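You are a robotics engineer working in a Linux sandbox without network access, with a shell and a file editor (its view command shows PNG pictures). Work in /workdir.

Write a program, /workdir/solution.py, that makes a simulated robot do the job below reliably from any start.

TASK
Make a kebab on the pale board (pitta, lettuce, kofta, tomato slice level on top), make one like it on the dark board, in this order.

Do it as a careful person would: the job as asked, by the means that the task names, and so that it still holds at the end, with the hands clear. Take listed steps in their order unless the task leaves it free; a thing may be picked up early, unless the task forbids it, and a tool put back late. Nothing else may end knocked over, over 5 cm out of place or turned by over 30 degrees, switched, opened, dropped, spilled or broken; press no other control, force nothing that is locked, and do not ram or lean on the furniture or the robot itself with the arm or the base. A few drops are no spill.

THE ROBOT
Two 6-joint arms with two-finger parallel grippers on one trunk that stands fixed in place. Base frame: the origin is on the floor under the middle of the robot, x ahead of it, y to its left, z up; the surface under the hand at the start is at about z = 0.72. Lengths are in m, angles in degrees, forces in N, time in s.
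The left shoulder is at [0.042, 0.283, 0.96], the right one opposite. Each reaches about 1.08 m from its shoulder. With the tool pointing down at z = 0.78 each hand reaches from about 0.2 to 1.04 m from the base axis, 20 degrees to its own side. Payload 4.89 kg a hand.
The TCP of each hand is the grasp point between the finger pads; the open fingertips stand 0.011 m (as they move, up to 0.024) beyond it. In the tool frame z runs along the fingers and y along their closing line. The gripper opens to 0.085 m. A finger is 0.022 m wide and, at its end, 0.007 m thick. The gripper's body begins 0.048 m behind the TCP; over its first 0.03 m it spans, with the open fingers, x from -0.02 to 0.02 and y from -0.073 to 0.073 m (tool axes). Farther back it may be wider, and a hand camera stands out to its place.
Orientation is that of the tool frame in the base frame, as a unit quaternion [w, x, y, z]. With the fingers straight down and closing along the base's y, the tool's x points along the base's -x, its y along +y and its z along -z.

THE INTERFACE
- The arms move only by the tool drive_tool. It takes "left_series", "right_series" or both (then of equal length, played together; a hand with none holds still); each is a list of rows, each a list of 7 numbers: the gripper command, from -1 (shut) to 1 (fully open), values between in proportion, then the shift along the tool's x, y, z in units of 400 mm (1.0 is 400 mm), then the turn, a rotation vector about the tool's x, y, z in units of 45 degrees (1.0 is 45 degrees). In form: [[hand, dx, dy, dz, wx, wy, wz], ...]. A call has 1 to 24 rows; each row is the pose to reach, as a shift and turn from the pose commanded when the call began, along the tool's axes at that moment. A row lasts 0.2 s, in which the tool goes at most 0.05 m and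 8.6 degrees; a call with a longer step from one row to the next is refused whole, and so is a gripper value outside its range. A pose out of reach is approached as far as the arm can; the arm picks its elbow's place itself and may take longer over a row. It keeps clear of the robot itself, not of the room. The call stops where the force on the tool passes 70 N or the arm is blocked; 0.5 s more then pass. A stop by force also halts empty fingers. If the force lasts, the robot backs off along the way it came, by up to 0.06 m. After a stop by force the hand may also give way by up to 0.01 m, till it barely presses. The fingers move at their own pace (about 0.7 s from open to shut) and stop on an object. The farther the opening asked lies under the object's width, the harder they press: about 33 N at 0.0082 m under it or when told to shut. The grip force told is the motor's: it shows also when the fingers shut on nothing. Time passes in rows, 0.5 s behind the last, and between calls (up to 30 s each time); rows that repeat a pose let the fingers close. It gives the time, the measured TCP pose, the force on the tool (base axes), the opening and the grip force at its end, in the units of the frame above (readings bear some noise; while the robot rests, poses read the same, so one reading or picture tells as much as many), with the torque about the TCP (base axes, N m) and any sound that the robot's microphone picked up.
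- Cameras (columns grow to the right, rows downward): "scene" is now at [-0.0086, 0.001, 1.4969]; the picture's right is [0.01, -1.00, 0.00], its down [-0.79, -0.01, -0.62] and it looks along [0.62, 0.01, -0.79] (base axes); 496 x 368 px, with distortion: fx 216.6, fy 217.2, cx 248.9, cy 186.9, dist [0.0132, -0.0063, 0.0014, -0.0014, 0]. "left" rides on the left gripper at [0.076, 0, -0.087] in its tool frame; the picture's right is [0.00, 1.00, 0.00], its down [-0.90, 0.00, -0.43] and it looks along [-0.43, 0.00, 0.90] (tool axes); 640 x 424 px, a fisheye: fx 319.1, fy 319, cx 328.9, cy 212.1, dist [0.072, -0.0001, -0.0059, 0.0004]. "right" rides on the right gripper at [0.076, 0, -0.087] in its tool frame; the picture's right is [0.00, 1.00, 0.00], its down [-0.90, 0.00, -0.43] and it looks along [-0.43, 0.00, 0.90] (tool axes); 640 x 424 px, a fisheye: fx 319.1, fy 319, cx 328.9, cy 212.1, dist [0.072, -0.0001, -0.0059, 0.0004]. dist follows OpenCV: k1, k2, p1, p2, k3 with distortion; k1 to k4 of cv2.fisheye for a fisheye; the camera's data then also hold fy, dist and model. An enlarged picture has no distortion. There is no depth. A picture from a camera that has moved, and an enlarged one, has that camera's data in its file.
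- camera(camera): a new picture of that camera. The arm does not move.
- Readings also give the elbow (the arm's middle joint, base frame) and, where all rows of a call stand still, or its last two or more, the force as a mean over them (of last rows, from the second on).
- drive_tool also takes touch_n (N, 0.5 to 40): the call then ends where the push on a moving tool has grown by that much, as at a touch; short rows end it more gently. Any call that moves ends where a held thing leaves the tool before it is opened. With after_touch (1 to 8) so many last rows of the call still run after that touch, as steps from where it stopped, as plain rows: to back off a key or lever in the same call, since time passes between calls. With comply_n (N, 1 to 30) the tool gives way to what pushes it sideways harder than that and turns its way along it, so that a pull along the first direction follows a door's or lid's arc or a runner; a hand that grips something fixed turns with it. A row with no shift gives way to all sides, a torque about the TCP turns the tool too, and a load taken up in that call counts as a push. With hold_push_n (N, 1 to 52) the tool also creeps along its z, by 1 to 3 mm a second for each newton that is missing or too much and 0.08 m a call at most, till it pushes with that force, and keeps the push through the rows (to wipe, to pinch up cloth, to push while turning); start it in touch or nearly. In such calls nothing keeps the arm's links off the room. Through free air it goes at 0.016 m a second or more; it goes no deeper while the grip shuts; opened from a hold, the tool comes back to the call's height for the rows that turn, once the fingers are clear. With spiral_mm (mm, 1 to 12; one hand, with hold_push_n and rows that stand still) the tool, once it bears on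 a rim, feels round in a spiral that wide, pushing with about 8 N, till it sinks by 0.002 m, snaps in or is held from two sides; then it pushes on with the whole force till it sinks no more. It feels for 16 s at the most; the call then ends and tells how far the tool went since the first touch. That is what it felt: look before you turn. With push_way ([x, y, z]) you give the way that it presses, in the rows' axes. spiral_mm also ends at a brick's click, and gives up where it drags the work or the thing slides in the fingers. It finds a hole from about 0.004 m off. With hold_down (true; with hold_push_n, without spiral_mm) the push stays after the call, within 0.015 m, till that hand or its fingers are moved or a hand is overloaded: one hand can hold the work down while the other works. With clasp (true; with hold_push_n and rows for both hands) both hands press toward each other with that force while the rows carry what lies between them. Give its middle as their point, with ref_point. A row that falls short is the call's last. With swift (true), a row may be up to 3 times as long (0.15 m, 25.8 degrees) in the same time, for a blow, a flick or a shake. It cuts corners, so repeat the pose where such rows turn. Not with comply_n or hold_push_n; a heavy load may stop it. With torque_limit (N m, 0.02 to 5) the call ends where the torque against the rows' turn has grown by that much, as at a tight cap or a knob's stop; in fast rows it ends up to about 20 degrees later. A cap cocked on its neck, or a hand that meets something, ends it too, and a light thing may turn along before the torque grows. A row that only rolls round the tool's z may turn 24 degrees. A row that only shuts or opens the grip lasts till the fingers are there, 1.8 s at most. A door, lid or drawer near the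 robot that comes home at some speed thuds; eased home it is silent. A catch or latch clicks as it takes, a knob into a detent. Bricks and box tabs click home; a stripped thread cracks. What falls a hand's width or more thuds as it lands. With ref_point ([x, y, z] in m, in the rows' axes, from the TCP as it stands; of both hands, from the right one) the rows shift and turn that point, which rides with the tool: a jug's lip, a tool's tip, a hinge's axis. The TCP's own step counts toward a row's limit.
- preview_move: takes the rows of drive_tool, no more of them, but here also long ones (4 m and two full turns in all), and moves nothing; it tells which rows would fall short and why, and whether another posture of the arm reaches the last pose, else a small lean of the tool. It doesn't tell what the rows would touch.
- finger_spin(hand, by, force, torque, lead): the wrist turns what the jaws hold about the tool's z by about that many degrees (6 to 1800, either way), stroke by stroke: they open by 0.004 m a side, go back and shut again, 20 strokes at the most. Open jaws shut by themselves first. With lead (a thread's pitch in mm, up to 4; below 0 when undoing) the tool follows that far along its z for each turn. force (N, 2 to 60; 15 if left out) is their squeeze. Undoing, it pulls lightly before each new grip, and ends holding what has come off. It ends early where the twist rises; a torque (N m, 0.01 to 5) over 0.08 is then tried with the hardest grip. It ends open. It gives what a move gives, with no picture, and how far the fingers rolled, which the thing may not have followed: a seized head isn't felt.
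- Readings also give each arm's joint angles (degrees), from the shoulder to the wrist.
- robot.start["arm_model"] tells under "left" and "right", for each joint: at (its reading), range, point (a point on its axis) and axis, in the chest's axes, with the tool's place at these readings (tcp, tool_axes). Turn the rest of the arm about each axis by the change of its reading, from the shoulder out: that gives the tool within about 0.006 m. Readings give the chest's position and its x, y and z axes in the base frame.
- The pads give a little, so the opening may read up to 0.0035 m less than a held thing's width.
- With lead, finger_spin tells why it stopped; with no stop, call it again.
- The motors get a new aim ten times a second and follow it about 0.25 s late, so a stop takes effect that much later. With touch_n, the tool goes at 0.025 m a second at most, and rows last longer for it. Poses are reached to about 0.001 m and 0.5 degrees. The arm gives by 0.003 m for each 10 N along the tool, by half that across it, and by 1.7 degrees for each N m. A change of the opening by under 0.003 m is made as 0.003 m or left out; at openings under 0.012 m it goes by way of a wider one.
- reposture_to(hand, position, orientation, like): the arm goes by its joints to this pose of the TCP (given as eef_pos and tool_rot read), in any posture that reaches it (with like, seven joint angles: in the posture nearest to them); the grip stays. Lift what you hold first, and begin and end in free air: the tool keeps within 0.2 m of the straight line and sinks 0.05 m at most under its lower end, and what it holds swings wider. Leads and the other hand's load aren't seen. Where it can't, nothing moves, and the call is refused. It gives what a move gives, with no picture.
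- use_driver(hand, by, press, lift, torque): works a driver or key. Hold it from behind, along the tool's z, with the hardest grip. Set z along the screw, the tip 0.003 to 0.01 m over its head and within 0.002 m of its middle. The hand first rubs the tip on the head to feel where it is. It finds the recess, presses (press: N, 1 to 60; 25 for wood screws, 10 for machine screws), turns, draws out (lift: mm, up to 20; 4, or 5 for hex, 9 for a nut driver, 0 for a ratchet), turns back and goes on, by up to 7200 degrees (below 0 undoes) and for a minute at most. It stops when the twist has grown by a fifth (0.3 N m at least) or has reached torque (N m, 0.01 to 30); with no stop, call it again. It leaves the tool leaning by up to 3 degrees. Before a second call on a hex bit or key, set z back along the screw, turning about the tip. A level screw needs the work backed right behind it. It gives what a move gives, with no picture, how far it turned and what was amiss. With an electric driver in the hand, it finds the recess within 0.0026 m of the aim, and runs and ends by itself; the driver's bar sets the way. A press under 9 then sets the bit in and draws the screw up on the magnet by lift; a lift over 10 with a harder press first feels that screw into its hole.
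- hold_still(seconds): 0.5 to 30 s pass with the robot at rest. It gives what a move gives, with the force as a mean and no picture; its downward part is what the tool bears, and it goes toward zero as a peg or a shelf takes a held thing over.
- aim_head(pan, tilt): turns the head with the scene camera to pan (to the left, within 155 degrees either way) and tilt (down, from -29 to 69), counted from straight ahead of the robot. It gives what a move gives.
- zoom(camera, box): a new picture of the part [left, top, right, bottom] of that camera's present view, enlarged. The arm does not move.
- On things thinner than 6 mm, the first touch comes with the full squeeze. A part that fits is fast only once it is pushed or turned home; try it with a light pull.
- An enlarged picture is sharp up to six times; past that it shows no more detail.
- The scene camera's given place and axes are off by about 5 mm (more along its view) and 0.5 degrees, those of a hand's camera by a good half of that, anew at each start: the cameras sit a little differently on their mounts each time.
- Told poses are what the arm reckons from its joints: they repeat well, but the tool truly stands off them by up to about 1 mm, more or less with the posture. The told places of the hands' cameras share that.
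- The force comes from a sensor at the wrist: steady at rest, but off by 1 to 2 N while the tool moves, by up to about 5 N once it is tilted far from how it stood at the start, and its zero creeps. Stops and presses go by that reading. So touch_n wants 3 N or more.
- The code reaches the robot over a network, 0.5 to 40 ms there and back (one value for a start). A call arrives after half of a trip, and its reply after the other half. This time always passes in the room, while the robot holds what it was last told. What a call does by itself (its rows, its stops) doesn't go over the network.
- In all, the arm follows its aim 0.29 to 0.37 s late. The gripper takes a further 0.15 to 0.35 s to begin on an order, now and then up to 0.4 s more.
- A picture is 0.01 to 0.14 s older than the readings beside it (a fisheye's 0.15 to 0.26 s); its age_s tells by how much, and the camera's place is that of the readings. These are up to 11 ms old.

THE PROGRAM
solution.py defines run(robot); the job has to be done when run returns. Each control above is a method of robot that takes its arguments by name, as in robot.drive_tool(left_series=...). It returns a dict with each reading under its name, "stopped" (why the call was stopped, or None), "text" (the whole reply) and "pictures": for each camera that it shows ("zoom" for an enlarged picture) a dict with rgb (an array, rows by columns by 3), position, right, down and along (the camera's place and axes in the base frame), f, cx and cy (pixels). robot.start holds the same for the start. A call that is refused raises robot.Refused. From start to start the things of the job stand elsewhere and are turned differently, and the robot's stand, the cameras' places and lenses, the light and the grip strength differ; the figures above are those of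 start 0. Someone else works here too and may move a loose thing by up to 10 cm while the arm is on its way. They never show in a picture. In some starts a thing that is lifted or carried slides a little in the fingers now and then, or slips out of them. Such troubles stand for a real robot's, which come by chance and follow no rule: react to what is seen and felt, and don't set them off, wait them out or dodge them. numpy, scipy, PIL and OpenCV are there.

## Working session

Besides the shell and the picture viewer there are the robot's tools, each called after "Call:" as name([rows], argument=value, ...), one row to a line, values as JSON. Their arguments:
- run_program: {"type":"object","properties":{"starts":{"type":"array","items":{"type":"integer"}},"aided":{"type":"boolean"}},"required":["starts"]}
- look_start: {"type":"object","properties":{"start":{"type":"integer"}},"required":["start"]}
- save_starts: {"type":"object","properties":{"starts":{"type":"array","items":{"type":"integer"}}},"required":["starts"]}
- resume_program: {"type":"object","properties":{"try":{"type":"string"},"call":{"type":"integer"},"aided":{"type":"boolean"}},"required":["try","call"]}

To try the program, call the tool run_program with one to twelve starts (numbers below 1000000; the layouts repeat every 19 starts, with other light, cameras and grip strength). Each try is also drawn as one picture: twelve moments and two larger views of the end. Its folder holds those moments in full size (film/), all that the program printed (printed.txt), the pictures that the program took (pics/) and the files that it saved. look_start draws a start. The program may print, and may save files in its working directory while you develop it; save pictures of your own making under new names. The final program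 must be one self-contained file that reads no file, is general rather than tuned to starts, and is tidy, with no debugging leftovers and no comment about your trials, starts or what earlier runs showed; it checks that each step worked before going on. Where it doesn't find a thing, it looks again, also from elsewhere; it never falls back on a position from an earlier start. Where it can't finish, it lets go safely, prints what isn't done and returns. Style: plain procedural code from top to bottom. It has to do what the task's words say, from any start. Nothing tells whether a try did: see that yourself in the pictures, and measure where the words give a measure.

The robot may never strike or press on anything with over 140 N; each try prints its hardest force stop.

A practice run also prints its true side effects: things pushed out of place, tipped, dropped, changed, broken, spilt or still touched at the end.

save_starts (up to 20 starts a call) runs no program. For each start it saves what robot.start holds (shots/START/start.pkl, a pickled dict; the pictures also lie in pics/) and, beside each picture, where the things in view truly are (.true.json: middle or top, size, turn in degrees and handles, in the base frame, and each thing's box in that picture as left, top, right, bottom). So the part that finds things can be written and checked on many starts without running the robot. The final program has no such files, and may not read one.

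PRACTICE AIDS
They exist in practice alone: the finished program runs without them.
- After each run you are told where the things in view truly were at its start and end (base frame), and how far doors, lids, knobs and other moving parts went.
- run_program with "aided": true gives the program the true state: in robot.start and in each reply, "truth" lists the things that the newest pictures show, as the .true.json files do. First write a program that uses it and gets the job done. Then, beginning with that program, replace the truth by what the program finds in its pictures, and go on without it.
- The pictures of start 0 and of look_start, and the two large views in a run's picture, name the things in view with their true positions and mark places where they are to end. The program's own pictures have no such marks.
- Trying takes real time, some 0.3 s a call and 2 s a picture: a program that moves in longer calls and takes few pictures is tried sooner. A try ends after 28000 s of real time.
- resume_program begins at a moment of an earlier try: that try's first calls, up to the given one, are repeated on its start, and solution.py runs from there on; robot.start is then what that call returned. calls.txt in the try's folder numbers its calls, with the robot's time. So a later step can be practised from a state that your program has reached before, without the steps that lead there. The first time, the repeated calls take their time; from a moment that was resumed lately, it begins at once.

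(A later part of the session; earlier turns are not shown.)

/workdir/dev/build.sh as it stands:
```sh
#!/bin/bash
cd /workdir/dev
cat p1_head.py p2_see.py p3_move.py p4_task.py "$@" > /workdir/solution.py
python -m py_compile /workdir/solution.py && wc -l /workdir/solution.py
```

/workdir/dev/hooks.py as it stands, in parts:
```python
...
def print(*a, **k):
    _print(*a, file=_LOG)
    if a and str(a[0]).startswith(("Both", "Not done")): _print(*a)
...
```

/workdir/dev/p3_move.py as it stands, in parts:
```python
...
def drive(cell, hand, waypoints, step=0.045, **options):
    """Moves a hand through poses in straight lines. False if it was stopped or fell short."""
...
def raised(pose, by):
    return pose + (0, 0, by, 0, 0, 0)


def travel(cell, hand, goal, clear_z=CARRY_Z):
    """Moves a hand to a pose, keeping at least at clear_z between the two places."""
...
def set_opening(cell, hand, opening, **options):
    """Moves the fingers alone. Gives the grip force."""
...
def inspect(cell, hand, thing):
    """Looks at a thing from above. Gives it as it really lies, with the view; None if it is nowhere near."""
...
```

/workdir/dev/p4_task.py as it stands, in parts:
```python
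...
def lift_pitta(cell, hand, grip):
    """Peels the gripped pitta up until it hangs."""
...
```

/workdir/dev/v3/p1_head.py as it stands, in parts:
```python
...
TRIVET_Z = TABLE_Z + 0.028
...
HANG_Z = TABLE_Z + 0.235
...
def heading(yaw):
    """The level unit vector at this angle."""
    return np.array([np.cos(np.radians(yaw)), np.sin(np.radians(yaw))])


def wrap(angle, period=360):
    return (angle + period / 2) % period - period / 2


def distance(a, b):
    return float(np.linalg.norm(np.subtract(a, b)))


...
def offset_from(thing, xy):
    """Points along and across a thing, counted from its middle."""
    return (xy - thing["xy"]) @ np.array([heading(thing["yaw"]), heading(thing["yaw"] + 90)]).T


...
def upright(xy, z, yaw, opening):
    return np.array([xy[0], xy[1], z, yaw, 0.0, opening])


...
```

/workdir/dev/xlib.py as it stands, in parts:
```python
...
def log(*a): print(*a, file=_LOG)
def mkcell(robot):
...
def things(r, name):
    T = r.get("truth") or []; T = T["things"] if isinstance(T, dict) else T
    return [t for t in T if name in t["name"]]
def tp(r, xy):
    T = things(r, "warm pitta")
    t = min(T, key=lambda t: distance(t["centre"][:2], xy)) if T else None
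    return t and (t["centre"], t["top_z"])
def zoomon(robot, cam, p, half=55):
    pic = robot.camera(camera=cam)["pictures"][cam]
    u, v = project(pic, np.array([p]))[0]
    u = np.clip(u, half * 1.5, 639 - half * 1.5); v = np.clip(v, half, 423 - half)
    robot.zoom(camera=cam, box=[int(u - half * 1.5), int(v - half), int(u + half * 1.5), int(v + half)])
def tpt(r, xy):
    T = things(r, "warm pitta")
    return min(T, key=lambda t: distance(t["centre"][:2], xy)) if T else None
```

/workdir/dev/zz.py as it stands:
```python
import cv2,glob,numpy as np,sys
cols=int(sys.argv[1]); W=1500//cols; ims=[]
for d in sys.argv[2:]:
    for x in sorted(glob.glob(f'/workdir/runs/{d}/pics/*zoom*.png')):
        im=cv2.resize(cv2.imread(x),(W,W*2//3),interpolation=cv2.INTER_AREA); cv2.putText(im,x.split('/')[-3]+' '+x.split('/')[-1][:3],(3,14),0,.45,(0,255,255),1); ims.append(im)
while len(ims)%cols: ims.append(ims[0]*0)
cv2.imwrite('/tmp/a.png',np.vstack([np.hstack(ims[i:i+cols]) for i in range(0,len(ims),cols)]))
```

Call:
run_program(starts=[2,4,5,7,9,10,13,14,15,16], aided=true)

```text
start 2: the program ran to its end; ended at 110 s after 77 calls; force stops 0; side effects: none; picture: runs/026_start2/film.png
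truly, at the start (base frame, m): warm pitta middle [0.536, 0.471, 0.751]; warm pitta middle [0.807, 0.341, 0.751]; cos lettuce leaf middle [0.621, -0.28, 0.732], turned -89.0 degrees; cos lettuce leaf middle [0.72, -0.278, 0.732], turned -89.0 degrees; lamb kofta middle [0.468, -0.286, 0.734]; lamb kofta middle [0.539, -0.287, 0.733]; tomato slice middle [0.878, 0.063, 0.729]; tomato slice middle [0.841, -0.003, 0.729]; pale board middle [0.487, 0.238, 0.729], turned 93.0 degrees; dark board middle [0.678, -0.035, 0.729], turned -88.0 degrees; white fillings tray middle [0.598, -0.282, 0.726], turned -89.0 degrees; slatted trivet middle [0.536, 0.47, 0.734], turned -70.0 degrees; slatted trivet middle [0.808, 0.341, 0.734], turned -123.0 degrees
truly, at the end (base frame, m): warm pitta middle [0.537, 0.464, 0.751]; warm pitta middle [0.805, 0.298, 0.753]; cos lettuce leaf middle [0.621, -0.28, 0.732], turned -89.0 degrees; cos lettuce leaf middle [0.72, -0.278, 0.732], turned -89.0 degrees; lamb kofta middle [0.468, -0.286, 0.734]; lamb kofta middle [0.539, -0.287, 0.733]; tomato slice middle [0.878, 0.063, 0.729]; tomato slice middle [0.841, -0.003, 0.729]; pale board middle [0.487, 0.238, 0.729], turned 93.0 degrees; dark board middle [0.678, -0.035, 0.729], turned -88.0 degrees; slatted trivet middle [0.806, 0.335, 0.734], turned -121.0 degrees; white tomato dish middle [0.859, 0.03, 0.724], turned -120.0 degrees; slatted trivet middle [0.536, 0.47, 0.734], turned -70.0 degrees; white fillings tray middle [0.598, -0.282, 0.726], turned -89.0 degrees

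start 4: the program ran to its end; ended at 105 s after 83 calls; force stops 0; side effects: none; picture: runs/026_start4/film.png
truly, at the start (base frame, m): warm pitta middle [0.583, 0.417, 0.751]; warm pitta middle [0.894, 0.389, 0.751]; cos lettuce leaf middle [0.871, -0.24, 0.732], turned -106.0 degrees; cos lettuce leaf middle [0.965, -0.268, 0.732], turned -106.0 degrees; lamb kofta middle [0.722, -0.201, 0.734]; lamb kofta middle [0.79, -0.223, 0.733]; tomato slice middle [0.863, 0.1, 0.729]; tomato slice middle [0.863, 0.024, 0.729]; pale board middle [0.616, 0.194, 0.729], turned 171.0 degrees; dark board middle [0.478, -0.022, 0.729], turned 8.0 degrees; slatted trivet middle [0.582, 0.416, 0.734], turned -121.0 degrees; white fillings tray middle [0.848, -0.236, 0.726], turned -106.0 degrees; slatted trivet middle [0.894, 0.389, 0.734], turned -123.0 degrees; white tomato dish middle [0.863, 0.062, 0.724], turned -90.0 degrees
truly, at the end (base frame, m): warm pitta middle [0.58, 0.404, 0.75]; warm pitta middle [0.944, 0.421, 0.744]; cos lettuce leaf middle [0.871, -0.24, 0.732], turned -106.0 degrees; cos lettuce leaf middle [0.965, -0.268, 0.732], turned -106.0 degrees; lamb kofta middle [0.722, -0.201, 0.734]; lamb kofta middle [0.79, -0.223, 0.733]; tomato slice middle [0.863, 0.1, 0.729]; tomato slice middle [0.863, 0.024, 0.729]; pale board middle [0.616, 0.194, 0.729], turned 171.0 degrees; dark board middle [0.478, -0.022, 0.729], turned 8.0 degrees; slatted trivet middle [0.894, 0.389, 0.734], turned -123.0 degrees; slatted trivet middle [0.582, 0.416, 0.734], turned -121.0 degrees; white tomato dish middle [0.863, 0.062, 0.724], turned -90.0 degrees

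start 5: the program ran to its end; ended at 69 s after 54 calls; force stops 0; side effects: none; picture: runs/026_start5/film.png
truly, at the start (base frame, m): warm pitta middle [0.676, 0.364, 0.751]; warm pitta middle [0.861, 0.327, 0.751]; cos lettuce leaf middle [0.702, -0.382, 0.732], turned -89.0 degrees; cos lettuce leaf middle [0.801, -0.381, 0.732], turned -89.0 degrees; lamb kofta middle [0.549, -0.386, 0.734]; lamb kofta middle [0.62, -0.388, 0.733]; tomato slice middle [0.913, 0.127, 0.729]; tomato slice middle [0.872, 0.062, 0.729]; pale board middle [0.635, 0.163, 0.729], turned 2.0 degrees; dark board middle [0.605, -0.088, 0.729], turned -40.0 degrees; slatted trivet middle [0.676, 0.364, 0.734], turned -97.0 degrees; white fillings tray middle [0.679, -0.384, 0.726], turned -89.0 degrees; slatted trivet middle [0.861, 0.327, 0.734], turned -66.0 degrees; white tomato dish middle [0.893, 0.094, 0.724], turned -122.0 degrees
truly, at the end (base frame, m): warm pitta middle [0.672, 0.329, 0.746]; warm pitta middle [0.859, 0.335, 0.75]; cos lettuce leaf middle [0.702, -0.382, 0.732], turned -89.0 degrees; cos lettuce leaf middle [0.801, -0.381, 0.732], turned -89.0 degrees; lamb kofta middle [0.549, -0.386, 0.734]; lamb kofta middle [0.62, -0.388, 0.733]; tomato slice middle [0.913, 0.127, 0.729]; tomato slice middle [0.872, 0.062, 0.729]; pale board middle [0.635, 0.163, 0.729], turned 2.0 degrees; dark board middle [0.605, -0.088, 0.729], turned -40.0 degrees; slatted trivet middle [0.861, 0.327, 0.734], turned -66.0 degrees; white tomato dish middle [0.893, 0.094, 0.724], turned -122.0 degrees; slatted trivet middle [0.676, 0.364, 0.734], turned -97.0 degrees; white fillings tray middle [0.679, -0.384, 0.726], turned -89.0 degrees

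start 7: the program ran to its end; ended at 103 s after 66 calls; force stops 0; side effects: none; picture: runs/026_start7/film.png
truly, at the start (base frame, m): warm pitta middle [0.573, 0.475, 0.751]; warm pitta middle [0.762, 0.42, 0.751]; cos lettuce leaf middle [0.714, -0.296, 0.732], turned -92.0 degrees; cos lettuce leaf middle [0.813, -0.299, 0.732], turned -92.0 degrees; lamb kofta middle [0.56, -0.294, 0.734]; lamb kofta middle [0.632, -0.299, 0.733]; tomato slice middle [0.779, 0.096, 0.729]; tomato slice middle [0.792, 0.021, 0.729]; pale board middle [0.475, 0.214, 0.729], turned -125.0 degrees; dark board middle [0.517, -0.028, 0.729], turned 169.0 degrees; white fillings tray middle [0.691, -0.297, 0.726], turned -92.0 degrees; slatted trivet middle [0.573, 0.474, 0.734], turned -90.0 degrees; slatted trivet middle [0.762, 0.421, 0.734], turned -61.0 degrees
truly, at the end (base frame, m): warm pitta middle [0.569, 0.486, 0.751]; warm pitta middle [0.76, 0.426, 0.751]; cos lettuce leaf middle [0.714, -0.296, 0.732], turned -92.0 degrees; cos lettuce leaf middle [0.813, -0.299, 0.732], turned -92.0 degrees; lamb kofta middle [0.56, -0.294, 0.734]; lamb kofta middle [0.632, -0.299, 0.733]; tomato slice middle [0.779, 0.096, 0.729]; tomato slice middle [0.792, 0.021, 0.729]; pale board middle [0.475, 0.214, 0.729], turned -125.0 degrees; dark board middle [0.517, -0.028, 0.729], turned 169.0 degrees; slatted trivet middle [0.762, 0.421, 0.734], turned -61.0 degrees; white tomato dish middle [0.786, 0.059, 0.724], turned -80.0 degrees; slatted trivet middle [0.573, 0.475, 0.734], turned -90.0 degrees

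start 9: the program ran to its end; ended at 145 s after 82 calls; force stops 0; side effects: none; picture: runs/026_start9/film.png
truly, at the start (base frame, m): warm pitta middle [0.446, 0.241, 0.751]; warm pitta middle [0.7, 0.195, 0.751]; cos lettuce leaf middle [0.558, -0.493, 0.732], turned -73.0 degrees; cos lettuce leaf middle [0.653, -0.464, 0.732], turned -73.0 degrees; lamb kofta middle [0.412, -0.541, 0.734]; lamb kofta middle [0.481, -0.522, 0.733]; tomato slice middle [0.75, -0.041, 0.729]; tomato slice middle [0.744, -0.116, 0.729]; pale board middle [0.387, -0.019, 0.729], turned 98.0 degrees; dark board middle [0.566, -0.202, 0.729], turned -86.0 degrees; slatted trivet middle [0.7, 0.196, 0.734], turned -74.0 degrees; white fillings tray middle [0.537, -0.501, 0.726], turned -73.0 degrees; white tomato dish middle [0.747, -0.078, 0.724], turned -94.0 degrees; slatted trivet middle [0.446, 0.24, 0.734], turned -85.0 degrees
truly, at the end (base frame, m): warm pitta middle [0.45, 0.204, 0.747]; warm pitta middle [0.7, 0.198, 0.751]; cos lettuce leaf middle [0.558, -0.493, 0.732], turned -73.0 degrees; cos lettuce leaf middle [0.653, -0.464, 0.732], turned -73.0 degrees; lamb kofta middle [0.412, -0.541, 0.734]; lamb kofta middle [0.481, -0.522, 0.733]; tomato slice middle [0.75, -0.041, 0.729]; tomato slice middle [0.744, -0.116, 0.729]; pale board middle [0.387, -0.019, 0.729], turned 98.0 degrees; dark board middle [0.566, -0.202, 0.729], turned -86.0 degrees; slatted trivet middle [0.446, 0.239, 0.734], turned -85.0 degrees; slatted trivet middle [0.7, 0.196, 0.734], turned -74.0 degrees; white fillings tray middle [0.537, -0.501, 0.726], turned -73.0 degrees; white tomato dish middle [0.747, -0.078, 0.724], turned -94.0 degrees

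start 10: the program ran to its end; ended at 116 s after 64 calls; force stops 0; side effects: none; picture: runs/026_start10/film.png
truly, at the start (base frame, m): warm pitta middle [0.615, 0.415, 0.751]; warm pitta middle [0.794, 0.447, 0.751]; cos lettuce leaf middle [0.768, -0.316, 0.732], turned -87.0 degrees; cos lettuce leaf middle [0.867, -0.311, 0.732], turned -87.0 degrees; lamb kofta middle [0.615, -0.327, 0.734]; lamb kofta middle [0.686, -0.326, 0.733]; tomato slice middle [0.837, -0.002, 0.729]; tomato slice middle [0.873, -0.069, 0.729]; pale board middle [0.596, 0.194, 0.729], turned 122.0 degrees; dark board middle [0.592, -0.071, 0.729], turned 163.0 degrees; slatted trivet middle [0.614, 0.415, 0.734], turned -116.0 degrees; slatted trivet middle [0.794, 0.447, 0.734], turned -78.0 degrees; white fillings tray middle [0.745, -0.319, 0.726], turned -87.0 degrees; white tomato dish middle [0.855, -0.036, 0.724], turned -61.0 degrees
truly, at the end (base frame, m): warm pitta middle [0.64, 0.459, 0.746]; warm pitta middle [0.796, 0.449, 0.752]; cos lettuce leaf middle [0.768, -0.316, 0.732], turned -87.0 degrees; cos lettuce leaf middle [0.867, -0.311, 0.732], turned -87.0 degrees; lamb kofta middle [0.615, -0.327, 0.734]; lamb kofta middle [0.686, -0.326, 0.733]; tomato slice middle [0.837, -0.002, 0.729]; tomato slice middle [0.873, -0.069, 0.729]; pale board middle [0.596, 0.194, 0.729], turned 122.0 degrees; dark board middle [0.592, -0.071, 0.729], turned 163.0 degrees; slatted trivet middle [0.794, 0.447, 0.734], turned -78.0 degrees; slatted trivet middle [0.613, 0.414, 0.734], turned -116.0 degrees

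start 13: the program ran to its end; ended at 121 s after 68 calls; force stops 0; side effects: none; picture: runs/026_start13/film.png
truly, at the start (base frame, m): warm pitta middle [0.46, 0.426, 0.751]; warm pitta middle [0.752, 0.332, 0.751]; cos lettuce leaf middle [0.565, -0.298, 0.732], turned -89.0 degrees; cos lettuce leaf middle [0.663, -0.296, 0.732], turned -89.0 degrees; lamb kofta middle [0.411, -0.303, 0.734]; lamb kofta middle [0.482, -0.304, 0.733]; tomato slice middle [0.739, 0.0, 0.729]; tomato slice middle [0.766, -0.071, 0.729]; pale board middle [0.535, 0.196, 0.729], turned -134.0 degrees; dark board middle [0.568, -0.061, 0.729], turned -92.0 degrees; slatted trivet middle [0.459, 0.425, 0.734], turned -60.0 degrees; white fillings tray middle [0.541, -0.3, 0.726], turned -89.0 degrees; slatted trivet middle [0.752, 0.332, 0.734], turned -121.0 degrees; white tomato dish middle [0.753, -0.035, 0.724], turned -70.0 degrees
truly, at the end (base frame, m): warm pitta middle [0.461, 0.418, 0.753]; warm pitta middle [0.744, 0.343, 0.751]; cos lettuce leaf middle [0.565, -0.298, 0.732], turned -89.0 degrees; cos lettuce leaf middle [0.663, -0.296, 0.732], turned -89.0 degrees; lamb kofta middle [0.411, -0.303, 0.734]; lamb kofta middle [0.482, -0.304, 0.733]; tomato slice middle [0.739, 0.0, 0.729]; tomato slice middle [0.766, -0.071, 0.729]; pale board middle [0.535, 0.196, 0.729], turned -134.0 degrees; dark board middle [0.568, -0.061, 0.729], turned -92.0 degrees; slatted trivet middle [0.747, 0.342, 0.734], turned -126.0 degrees; white tomato dish middle [0.753, -0.035, 0.724], turned -70.0 degrees; slatted trivet middle [0.46, 0.425, 0.734], turned -60.0 degrees; white fillings tray middle [0.541, -0.3, 0.726], turned -89.0 degrees

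start 14: the program ran to its end; ended at 157 s after 94 calls; force stops 0; side effects: none; picture: runs/026_start14/film.png
truly, at the start (base frame, m): warm pitta middle [0.64, 0.43, 0.751]; warm pitta middle [0.827, 0.376, 0.751]; cos lettuce leaf middle [0.717, -0.347, 0.732], turned -105.0 degrees; cos lettuce leaf middle [0.812, -0.373, 0.732], turned -105.0 degrees; lamb kofta middle [0.568, -0.311, 0.734]; lamb kofta middle [0.636, -0.332, 0.733]; tomato slice middle [0.792, 0.169, 0.729]; tomato slice middle [0.811, 0.096, 0.729]; pale board middle [0.584, 0.162, 0.729], turned 75.0 degrees; dark board middle [0.525, -0.071, 0.729], turned 11.0 degrees; slatted trivet middle [0.64, 0.429, 0.734], turned -92.0 degrees; white fillings tray middle [0.694, -0.343, 0.726], turned -105.0 degrees; slatted trivet middle [0.827, 0.377, 0.734], turned -93.0 degrees; white tomato dish middle [0.801, 0.133, 0.724], turned -76.0 degrees
truly, at the end (base frame, m): warm pitta middle [0.651, 0.388, 0.745]; warm pitta middle [0.835, 0.568, 0.726]; cos lettuce leaf middle [0.717, -0.347, 0.732], turned -105.0 degrees; cos lettuce leaf middle [0.812, -0.373, 0.732], turned -105.0 degrees; lamb kofta middle [0.568, -0.311, 0.734]; lamb kofta middle [0.636, -0.332, 0.733]; tomato slice middle [0.792, 0.169, 0.729]; tomato slice middle [0.811, 0.096, 0.729]; pale board middle [0.584, 0.162, 0.729], turned 75.0 degrees; dark board middle [0.525, -0.071, 0.729], turned 11.0 degrees; slatted trivet middle [0.827, 0.377, 0.734], turned -93.0 degrees; slatted trivet middle [0.64, 0.429, 0.734], turned -92.0 degrees; white fillings tray middle [0.694, -0.343, 0.726], turned -105.0 degrees

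start 15: the program ran to its end; ended at 233 s after 128 calls; force stops 0; side effects: none; picture: runs/026_start15/film.png
truly, at the start (base frame, m): warm pitta middle [0.62, 0.332, 0.751]; warm pitta middle [0.793, 0.301, 0.751]; cos lettuce leaf middle [0.666, -0.4, 0.732], turned -87.0 degrees; cos lettuce leaf middle [0.764, -0.395, 0.732], turned -87.0 degrees; lamb kofta middle [0.513, -0.412, 0.734]; lamb kofta middle [0.584, -0.411, 0.733]; tomato slice middle [0.831, -0.101, 0.729]; tomato slice middle [0.864, -0.169, 0.729]; pale board middle [0.56, 0.09, 0.729], turned 16.0 degrees; dark board middle [0.625, -0.13, 0.729], turned -92.0 degrees; slatted trivet middle [0.62, 0.331, 0.734], turned -80.0 degrees; slatted trivet middle [0.794, 0.302, 0.734], turned -105.0 degrees; white fillings tray middle [0.643, -0.403, 0.726], turned -87.0 degrees
truly, at the end (base frame, m): warm pitta middle [0.622, 0.327, 0.751]; warm pitta middle [0.794, 0.309, 0.75]; cos lettuce leaf middle [0.666, -0.4, 0.732], turned -87.0 degrees; cos lettuce leaf middle [0.764, -0.395, 0.732], turned -87.0 degrees; lamb kofta middle [0.513, -0.412, 0.734]; lamb kofta middle [0.584, -0.411, 0.733]; tomato slice middle [0.831, -0.101, 0.729]; tomato slice middle [0.864, -0.169, 0.729]; pale board middle [0.56, 0.09, 0.729], turned 16.0 degrees; dark board middle [0.625, -0.13, 0.729], turned -92.0 degrees; slatted trivet middle [0.794, 0.292, 0.734], turned -101.0 degrees; slatted trivet middle [0.623, 0.333, 0.734], turned -83.0 degrees; white fillings tray middle [0.643, -0.403, 0.726], turned -87.0 degrees

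start 16: the program ran to its end; ended at 136 s after 83 calls; force stops 0; side effects: none; picture: runs/026_start16/film.png
truly, at the start (base frame, m): warm pitta middle [0.59, 0.415, 0.751]; warm pitta middle [0.798, 0.289, 0.751]; cos lettuce leaf middle [0.652, -0.303, 0.732], turned -86.0 degrees; cos lettuce leaf middle [0.75, -0.296, 0.732], turned -86.0 degrees; lamb kofta middle [0.499, -0.317, 0.734]; lamb kofta middle [0.571, -0.315, 0.733]; tomato slice middle [0.813, 0.083, 0.729]; tomato slice middle [0.794, 0.01, 0.729]; pale board middle [0.587, 0.173, 0.729], turned 92.0 degrees; dark board middle [0.55, -0.064, 0.729], turned -86.0 degrees; slatted trivet middle [0.59, 0.414, 0.734], turned -67.0 degrees; white fillings tray middle [0.629, -0.306, 0.726], turned -86.0 degrees; slatted trivet middle [0.798, 0.29, 0.734], turned -70.0 degrees; white tomato dish middle [0.803, 0.047, 0.724], turned -104.0 degrees
truly, at the end (base frame, m): warm pitta middle [0.608, 0.397, 0.75]; warm pitta middle [0.799, 0.36, 0.748]; cos lettuce leaf middle [0.652, -0.303, 0.732], turned -86.0 degrees; cos lettuce leaf middle [0.75, -0.296, 0.732], turned -86.0 degrees; lamb kofta middle [0.499, -0.317, 0.734]; lamb kofta middle [0.571, -0.315, 0.733]; tomato slice middle [0.813, 0.083, 0.729]; tomato slice middle [0.794, 0.01, 0.729]; pale board middle [0.587, 0.173, 0.729], turned 92.0 degrees; dark board middle [0.55, -0.064, 0.729], turned -86.0 degrees; slatted trivet middle [0.803, 0.337, 0.734], turned -77.0 degrees; slatted trivet middle [0.59, 0.414, 0.734], turned -67.0 degrees; white tomato dish middle [0.803, 0.047, 0.724], turned -104.0 degrees; white fillings tray middle [0.629, -0.306, 0.726], turned -86.0 degrees
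```

```bash
cd /workdir/runs; grep -H "" 026_*/log.txt | sed -e 's/026_start//; s/.log.txt:/ /; s/RES ask //; s/ dt [0-9.]*//; s/0\.0//g' | cut -c1-120
```

```text
10 05 w 003 gf 34.1 z 0.752 r 86 | hang w  gf 33.5 top 0.974 | drag 29 top 0.809 HOOKED
10 042 w 007 gf 34.3 z 0.751 r 87 | hang w 007 gf 34.2 top 0.974 | drag 2 top 0.755 
10 03 w 003 gf 34.1 z 0.752 r 87 | hang w 003 gf 33.6 top 0.975 | drag 2 top 0.775 
10 GONE
13 03 w 009 gf 34.2 z 0.749 r 86 | hang w  gf 34.0 top 0.98 | drag 3 top 0.776 
13 GONE
13 042 w 015 gf 5.2 z 0.747 r 88 | hang w 015 gf 4.6 top 0.977 | drag 2 top 0.755 
13 03 w  gf 33.4 z 0.743 r 80 | hang w  gf 33.7 top 0.965 | drag 2 top 0.755 
13 NOOVER
14 042 w 008 gf 26.4 z 0.747 r 87 | hang w 008 gf 26.2 top 0.975 | drag 2 top 0.755 
14 03 w 008 gf 26.9 z 0.745 r 87 | hang w 008 gf 26.2 top 0.972 | drag 2 top 0.755 
14 05 w 032 gf 0.4 z 0.747 r 86 | hang w 048 gf 0.1 top 0.758 DROPPED
14 GONE
14 03 w 008 gf 26.0 z 0.748 r 87 | hang w 008 gf 26.3 top 0.974 | drag 2 top 0.755 
14 05 w 032 gf 1.0 z 0.748 r 93 | hang w 048 gf  top 0.738 DROPPED
14 GONE
15 03 w 008 gf 29.2 z 0.749 r 87 | hang w 008 gf 29.3 top 0.976 | drag 2 top 0.755 
15 05 w 031 gf 0.6 z 0.744 r 88 | hang w 047 gf 0.1 top 0.756 DROPPED
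15 042 w 016 gf 2.5 z 0.747 r 78 | hang w 016 gf 2.2 top 0.974 | drag 1 top 0.755 
15 NOOVER
15 05 w 036 gf 0.6 z 0.748 r 89 | hang w 031 gf 0.4 top 0.976 | drag 2 top 0.755 
15 042 w 021 gf 2.2 z 0.742 r 90 | hang w 039 gf  top 0.755 DROPPED
15 03 w 005 gf 28.8 z 0.749 r 93 | hang w 005 gf 28.7 top 0.972 | drag 13 top 0.755 
15 05 w 013 gf 17.8 z 0.747 r 90 | hang w 021 gf 3.1 top 0.974 | drag 3 top 0.756 
16 05 w 033 gf 1.5 z 0.747 r 87 | hang w 044 gf  top 0.77 DROPPED
16 GONE
16 03 w 007 gf 25.3 z 0.746 r 89 | hang w 007 gf 24.8 top 0.977 | drag 7 top 0.755 
16 05 w 044 gf 0.4 z 0.751 r 89 | hang w 052 gf  top 0.757 DROPPED
16 042 w 048 gf  z 0.743 r 89 | hang w 048 gf 0.2 top 0.757 DROPPED
16 03 w 022 gf  z 0.741 r 91 | hang w 019 gf 0.1 top 0.757 DROPPED
2 05 w 029 gf 1.9 z 0.744 r 88 | hang w 023 gf 1.5 top 0.977 | drag 2 top 0.755 
2 042 w 032 gf 0.6 z 0.746 r 87 | hang w 029 gf 0.2 top 0.976 | drag 2 top 0.755 
2 NOOVER
2 05 w 035 gf 0.7 z 0.745 r 85 | hang w 049 gf  top 0.768 DROPPED
2 GONE
4 05 w 035 gf 1.1 z 0.748 r 87 | hang w 032 gf 0.7 top 0.973 | drag 3 top 0.755 
4 GONE
4 03 w 006 gf 24.0 z 0.747 r 89 | hang w 006 gf 24.8 top 0.975 | drag 2 top 0.755 
4 05 w 032 gf 0.7 z 0.751 r 85 | hang w 048 gf 0.1 top 0.769 DROPPED
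4 GONE
5 042 w 039 gf 1.1 z 0.751 r 86 | hang w 047 gf 0.1 top 0.756 DROPPED
5 GONE
5 05 w 012 gf 18.5 z 0.748 r 89 | hang w 008 gf 18.6 top 0.975 | drag 4 top 0.755 
5 NOOVER
7 05 w 013 gf 15.4 z 0.743 r 89 | hang w 013 gf 15.4 top 0.975 | drag 3 top 0.799 HOOKED
7 042 w 013 gf 16.0 z 0.746 r 88 | hang w 013 gf 16.1 top 0.975 | drag 2 top 0.755 
7 NOSCOOP
7 NOSCOOP
7 NOSCOOP
9 03 w 012 gf 18.3 z 0.752 r 87 | hang w 012 gf 19.0 top 0.974 | drag 2 top 0.755 
9 NOOVER
9 042 w 024 gf 1.6 z 0.748 r 87 | hang w 021 gf 2.0 top 0.975 | drag 2 top 0.755 
9 03 w 009 gf 18.0 z 0.749 r 84 | hang w 009 gf 18.2 top 0.974 | drag 3 top 0.755 
9 05 w 036 gf 0.4 z 0.748 r 86 | hang w 045 gf  top 0.756 DROPPED
9 NOOVER
```

```bash
cd /workdir/dev; wc -l e[0-9]*.py | head -14 | tr '\n' ';'; echo; for f in e2 e3 e4; do echo "== $f"; cat $f.py | cut -c1-190 | head -32; done
```

```text
   23 e1.py;   22 e10.py;   13 e11.py;   28 e12.py;   40 e13.py;   23 e14.py;   30 e15.py;   14 e16.py;   15 e17.py;   29 e2.py;   25 e3.py;    7 e4.py;   44 e5.py;   49 e6.py;
== e2

def show(name):
    for t in truth(name, S['last'].get('truth') or S.get('truth')): print('   ', {k:v for k,v in t.items() if k!='box'})
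def run(robot):
    init(robot)
    # side view of leaves from the stem end
    move('right', [0.6, -0.5, 0.9], Rz(90)@DOWN)
    R = Rz(90) @ Ry(-55) @ DOWN
    move('right', [0.6, -0.47, 0.79], R); info('right'); P=pic('right')
    zoom_at('right', [0.555,-0.323,0.732], 70, P)
    zoom_at('right', [0.653,-0.323,0.732], 70, P)
    zoom_at('right', [0.473,-0.323,0.732], 70, P)
    move('right', [0.6, -0.45, 0.9], DOWN)
    R = Ry(55) @ Rz(180) @ DOWN
    move('right', [0.75, -0.32, 0.9], Rz(90)@DOWN)
    move('right', [0.75, -0.32, 0.9], Rz(179)@DOWN); info('right')
    move('right', [0.74, -0.32, 0.79], Rz(179)@Ry(-50)@DOWN); info('right'); P=pic('right')
    zoom_at('right', [0.653,-0.323,0.732], 120, P)
    move('right', [0.75, -0.32, 0.9], Rz(179)@DOWN)
    move('right', [0.653, -0.321, 0.85], Rz(91)@DOWN); info('right'); P=pic('right')
    # tip offset
    move('right', [0.653, -0.321, 0.76]); P=pic('right')
    move('right', [0.653, -0.321, 0.725], touch_n=4); info('right'); P=pic('right'); show('lettuce')
    p,_=meas('right'); move('right', p+[0,0,0.004]); info('right')
    for w in (0.08,0.076,0.072,0.066,0.06):
        move('right', w=w, hold=2); info('right', w); pic('right')
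        if S['last']['right_grip_force']>5: break
    show('lettuce')
    move('right', [0.653, -0.321, 0.82]); info('right'); pic('right'); P=pic('scene'); zoom_at('scene',[0.653,-0.321,0.8],40,P); print(truth('lettuce'))
== e3

def run(robot):
    init(robot)
    move('right', [0.56, -0.12, 0.9], Rz(90)@DOWN)
    move('right', [0.56, 0.0, 0.80], Rz(90)@Ry(-50)@DOWN); info('right'); P=pic('right')
    c=np.array([0.524,0.403,0.751]); az=187; phi=40
    u=Rz(az)@[1,0,0]
    R=sideR(az,phi,-1); z=R[:,2]; up=np.cross(z,Rz(az)@[0,1,0]); up*=np.sign(up[2])
    def look(tag):
        info('left',tag); zoom_at('right',[0.55,0.4,0.77],65,P); t=truth('pitta'); t=[a for a in t if a['centre'][0]<0.7]; print('   ',[(a['centre'],[k[2] for k in a['corners']],a['top_z']) 
    w=0.03
    edge=c-u*0.053
    low=edge+u*0.011+[0,0,-0.015]
    T=low+up*w/2-z*tip(w)
    move('left', T-u*0.03+[0,0,0.1], sideR(az,89.9,-1), w)
    move('left', T-u*0.03, R); look('pre'); pic('left')
    move('left', T, step=0.01); look('in'); pic('left')
    for w2 in (0.02,0.012,0.008,0.005):
        T2=low+[0,0,0.012]+up*w2/2-z*tip(w2)
        move('left', T2, w=w2, hold=3); look(w2)
        if S['last']['left_grip_force']>6: break
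    pic('left')
    move('left', T2+[0,0,0.03], step=0.01); look('lift')
    move('left', T2+[0,0,0.08], step=0.01); look('lift'); pic('left')
    move('left', None, sideR(az,15,-1), astep=4); look('level'); pic('left')
== e4

def run(robot):
    init(robot)
    for az,phi,sg,p in [(7,45,1,[0.466,0.396,0.767]),(7,30,1,[0.466,0.396,0.76]),(-83,30,1,[0.515,0.49,0.76]),(-83,30,-1,[0.515,0.49,0.76]),(97,30,1,[0.535,0.32,0.76]),(97,30,-1,[0.535,0.32,
        R=sideR(az,phi,sg)
        r=preview('left',[(np.array(p)+[0,0,0.15],sideR(az,89.9,sg)),(np.array(p)+[0,0,0.1],R),(p,R)])
        print(az,phi,sg,p,{k:v for k,v in r.items() if k not in('truth','pictures')})
```

```bash
cd /workdir/dev; cat > e18.py <<'E'
def run(robot):
    cell = mkcell(robot); L = "left"
    rim, az = np.array([0.643, 0.5145]), 268.0
    def st(tag, z=True):
        r = cell["reading"]; print(tag, "t", r["t"], "FL", r["left_force"], "w", r["left_width"], r["left_grip_force"], tp(r, rim), (r["stopped"] or "")[:30])
        if z: zoomon(robot, L, cell["pose"][L][:3] + (0, 0, 0.005), 110)
    p = upright(rim + 0.012 * heading(az), 0.736, -92, 0.075)
    print(travel(cell, L, raised(p, 0.04)), drive(cell, L, [p], step=0.005, touch_n=4)); st("in")
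    for w in (0.04, 0.025, 0.018, 0.014, 0.010):
        set_opening(cell, L, w); st(w, w in (0.04, 0.018, 0.010))
    lift_pitta(cell, L, {"azimuth": az}); st("hang")
    robot.hold_still(seconds=8); cell["reading"] = robot.hold_still(seconds=1); st("hold")
E
./build.sh xlib.py e18.py
```

```text
965 /workdir/solution.py
```

Call:
resume_program(try="020_start14", call=9, aided=true)

```text
start 14: the program ran to its end; ended at 37 s after 22 calls; force stops 0; side effects: warm pitta is still touched; picture: runs/027_start14/film.png
truly, at the start (base frame, m): warm pitta middle [0.64, 0.43, 0.751]; warm pitta middle [0.827, 0.376, 0.751]; cos lettuce leaf middle [0.717, -0.347, 0.732], turned -105.0 degrees; cos lettuce leaf middle [0.812, -0.373, 0.732], turned -105.0 degrees; lamb kofta middle [0.568, -0.311, 0.734]; lamb kofta middle [0.636, -0.332, 0.733]; tomato slice middle [0.792, 0.169, 0.729]; tomato slice middle [0.811, 0.096, 0.729]; pale board middle [0.584, 0.162, 0.729], turned 75.0 degrees; dark board middle [0.525, -0.071, 0.729], turned 11.0 degrees; slatted trivet middle [0.64, 0.429, 0.734], turned -92.0 degrees; white fillings tray middle [0.694, -0.343, 0.726], turned -105.0 degrees; slatted trivet middle [0.827, 0.377, 0.734], turned -93.0 degrees; white tomato dish middle [0.801, 0.133, 0.724], turned -76.0 degrees
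truly, at the end (base frame, m): warm pitta middle [0.64, 0.393, 0.865]; warm pitta middle [0.827, 0.376, 0.751]; cos lettuce leaf middle [0.717, -0.347, 0.732], turned -105.0 degrees; cos lettuce leaf middle [0.812, -0.373, 0.732], turned -105.0 degrees; lamb kofta middle [0.568, -0.311, 0.734]; lamb kofta middle [0.636, -0.332, 0.733]; tomato slice middle [0.792, 0.169, 0.729]; tomato slice middle [0.811, 0.096, 0.729]; pale board middle [0.584, 0.162, 0.729], turned 75.0 degrees; dark board middle [0.525, -0.071, 0.729], turned 11.0 degrees; slatted trivet middle [0.64, 0.429, 0.734], turned -92.0 degrees; slatted trivet middle [0.827, 0.377, 0.734], turned -93.0 degrees; white tomato dish middle [0.801, 0.133, 0.724], turned -76.0 degrees; white fillings tray middle [0.694, -0.343, 0.726], turned -105.0 degrees
True False
in t 15.9 FL [-0.3, -0.2, 1.5] w 0.0755 0.1 ([0.641, 0.43, 0.751], 0.755) stopped in row 9 (left hand): 
0.04 t 18.2 FL [-4.2, -1.9, 19.8] w 0.0376 4.8 ([0.641, 0.429, 0.751], 0.756) 
0.025 t 19.6 FL [-4.7, -1.5, 22.0] w 0.0232 4.5 ([0.64, 0.429, 0.752], 0.767) 
0.018 t 21.4 FL [-3.0, -1.9, 22.7] w 0.0144 1.5 ([0.64, 0.429, 0.752], 0.769) 
0.014 t 22.2 FL [-3.7, -1.4, 22.9] w 0.0144 1.1 ([0.64, 0.429, 0.752], 0.769) 
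0.01 t 23.4 FL [-5.4, -1.0, 23.7] w 0.0077 2.8 ([0.641, 0.428, 0.752], 0.768) 
hang t 26.7 FL [-0.6, -0.8, -0.9] w 0.0067 0.7 ([0.641, 0.393, 0.867], 0.984) 
hold t 36.8 FL [-0.7, -0.4, -1.1] w 0.0067 0.1 ([0.64, 0.392, 0.865], 0.984)
```

```bash
cd /workdir/dev; python zz.py 3 027_start14
```

```text
(no output)
```

View /tmp/a.png

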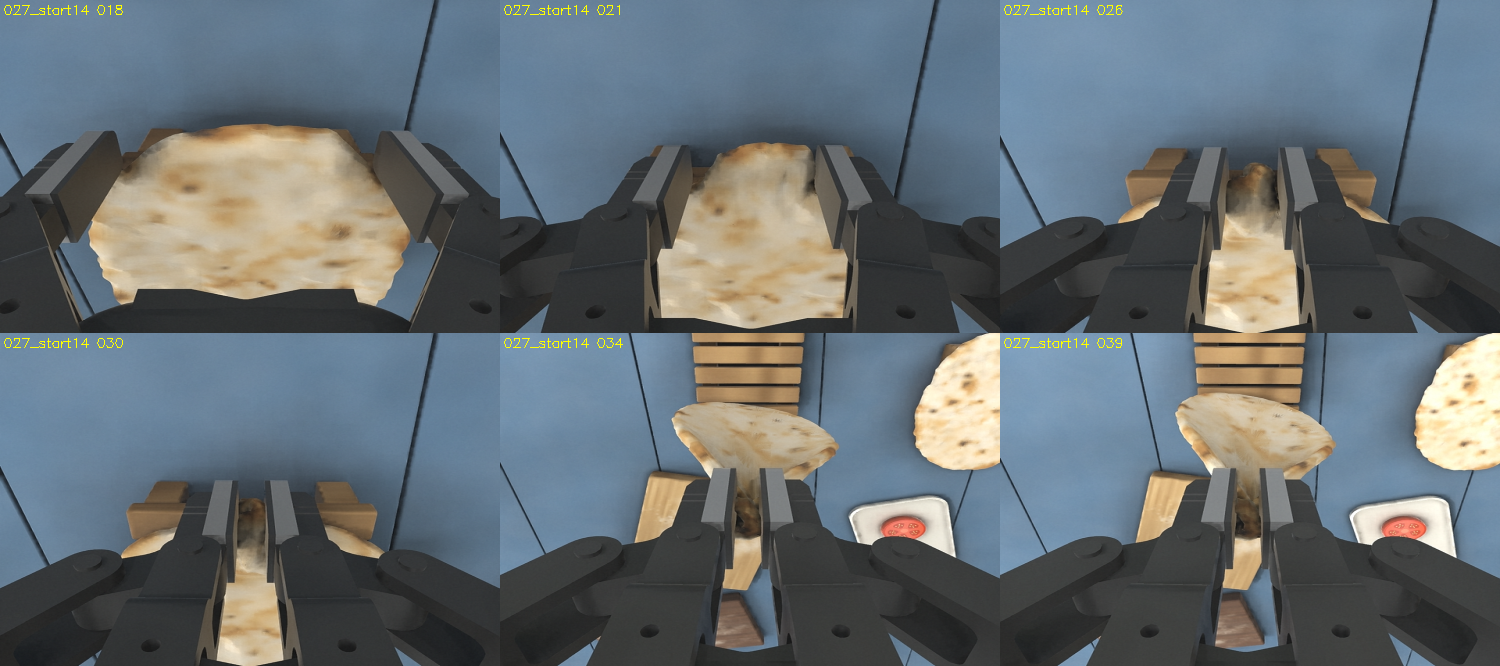

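```bash
cd /workdir/dev; cat > e19.py <<'E'
VARS = [(0.015, 0.010), (0.025, 0.008), (0.035, 0.010), (0.015, 0.008), (0.025, 0.010), (0.025, 0.012), (0.035, 0.008)]
def run(robot):
    cell = mkcell(robot); hand = "left"
    k = int(abs(robot.start["left_eef_pos"][0]) * 1e4)
    triv = things(robot.start, "slatted trivet")
    for tv in sorted(triv, key=lambda t: t["centre"][0]):
        fake = {"kind": "pale board", "xy": np.array(tv["centre"][:2]), "yaw": tv["yaw"], "z": 0.73}
        p = dict(fake, kind="pitta", z=TRIVET_Z)
        if distance(cell["axis"][hand], p["xy"]) > 0.8: continue
        for c in range(4):
            inset, ask = VARS[k % len(VARS)]; k += 1
            p = inspect(cell, hand, dict(p, xy=fake["xy"]))
            if p is None or "rim" in p: log("GONE"); break
            az = min((p["yaw"], p["yaw"] + 180), key=lambda a: heading(a)[1]); yaw = wrap(az)
            xy = p["xy"] - (0.0845 - inset) * heading(az); z = p["z"]
            over = upright(xy, z + 0.02, yaw, 0.08)
            travel(cell, hand, over)
            touched = not drive(cell, hand, [raised(over, -0.023)], step=0.003, touch_n=3)
            floor = cell["pose"][hand][2]; tips = max(floor + 0.001, z + 0.0005)
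            drive(cell, hand, [upright(xy, tips, yaw, o) for o in np.linspace(0.08, 0.02, 11)[1:]])
            r = cell["reading"]; s = f"in {inset} ask {ask} floor {floor:.4f} Fz {r['left_force'][2]} gf {r['left_grip_force']}"
            t0 = r["t"]; f = set_opening(cell, hand, ask); r = cell["reading"]
            s += f" | w {r['left_width']} gf {f} dt {r['t'] - t0:.1f}"
            lift_pitta(cell, hand, {"azimuth": az}); hang = cell["pose"][hand]
            drive(cell, hand, [hang + (0, 0.12, 0, 30, 0, 0), hang + (-0.05, -0.1, 0, -30, 0, 0), hang + (-0.1, 0.1, 0, 30, 0, 0), hang], step=0.035)
            cell["reading"] = robot.hold_still(seconds=4)
            if c == 0: zoomon(robot, hand, hang[:3], 110)
            r = cell["reading"]; t = tpt(robot.camera(camera=hand), hang[:2]); held = t and t["top_z"] > 0.9
            s += f" | hang w {r['left_width']} gf {r['left_grip_force']} top {t and t['top_z']} c {t and t['centre'][2]}"
            if not held: log(s, "DROPPED"); continue
            az = min((fake["yaw"], fake["yaw"] + 180), key=lambda a: heading(a)[1]); yaw = wrap(az)
            far = fake["xy"] + 0.0805 * heading(az); length = 0.165 - inset
            arc = [(0, HANG_Z - TRIVET_Z)] + [length * heading(a) * (1, 1.05) + (0, 0.003) for a in range(90, -1, -15)]
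            path = [upright(far - b * heading(az), TRIVET_Z + u, yaw, ask) for b, u in arc]
            drive(cell, hand, path[:1], step=0.03); drive(cell, hand, path[1:], step=0.02)
            set_opening(cell, hand, 0.08)
            drive(cell, hand, [raised(cell["pose"][hand], 0.06)]); t = tpt(cell["reading"], fake["xy"])
            log(s, f"| off {(offset_from(dict(fake, yaw=az), np.array(t['centre'][:2])) * 1000).round()} top {t['top_z']}", "HOOKED" if t["top_z"] > 0.775 else "")
            if t["top_z"] > 0.775: break
E
./build.sh xlib.py e19.py
```

```text
992 /workdir/solution.py
```

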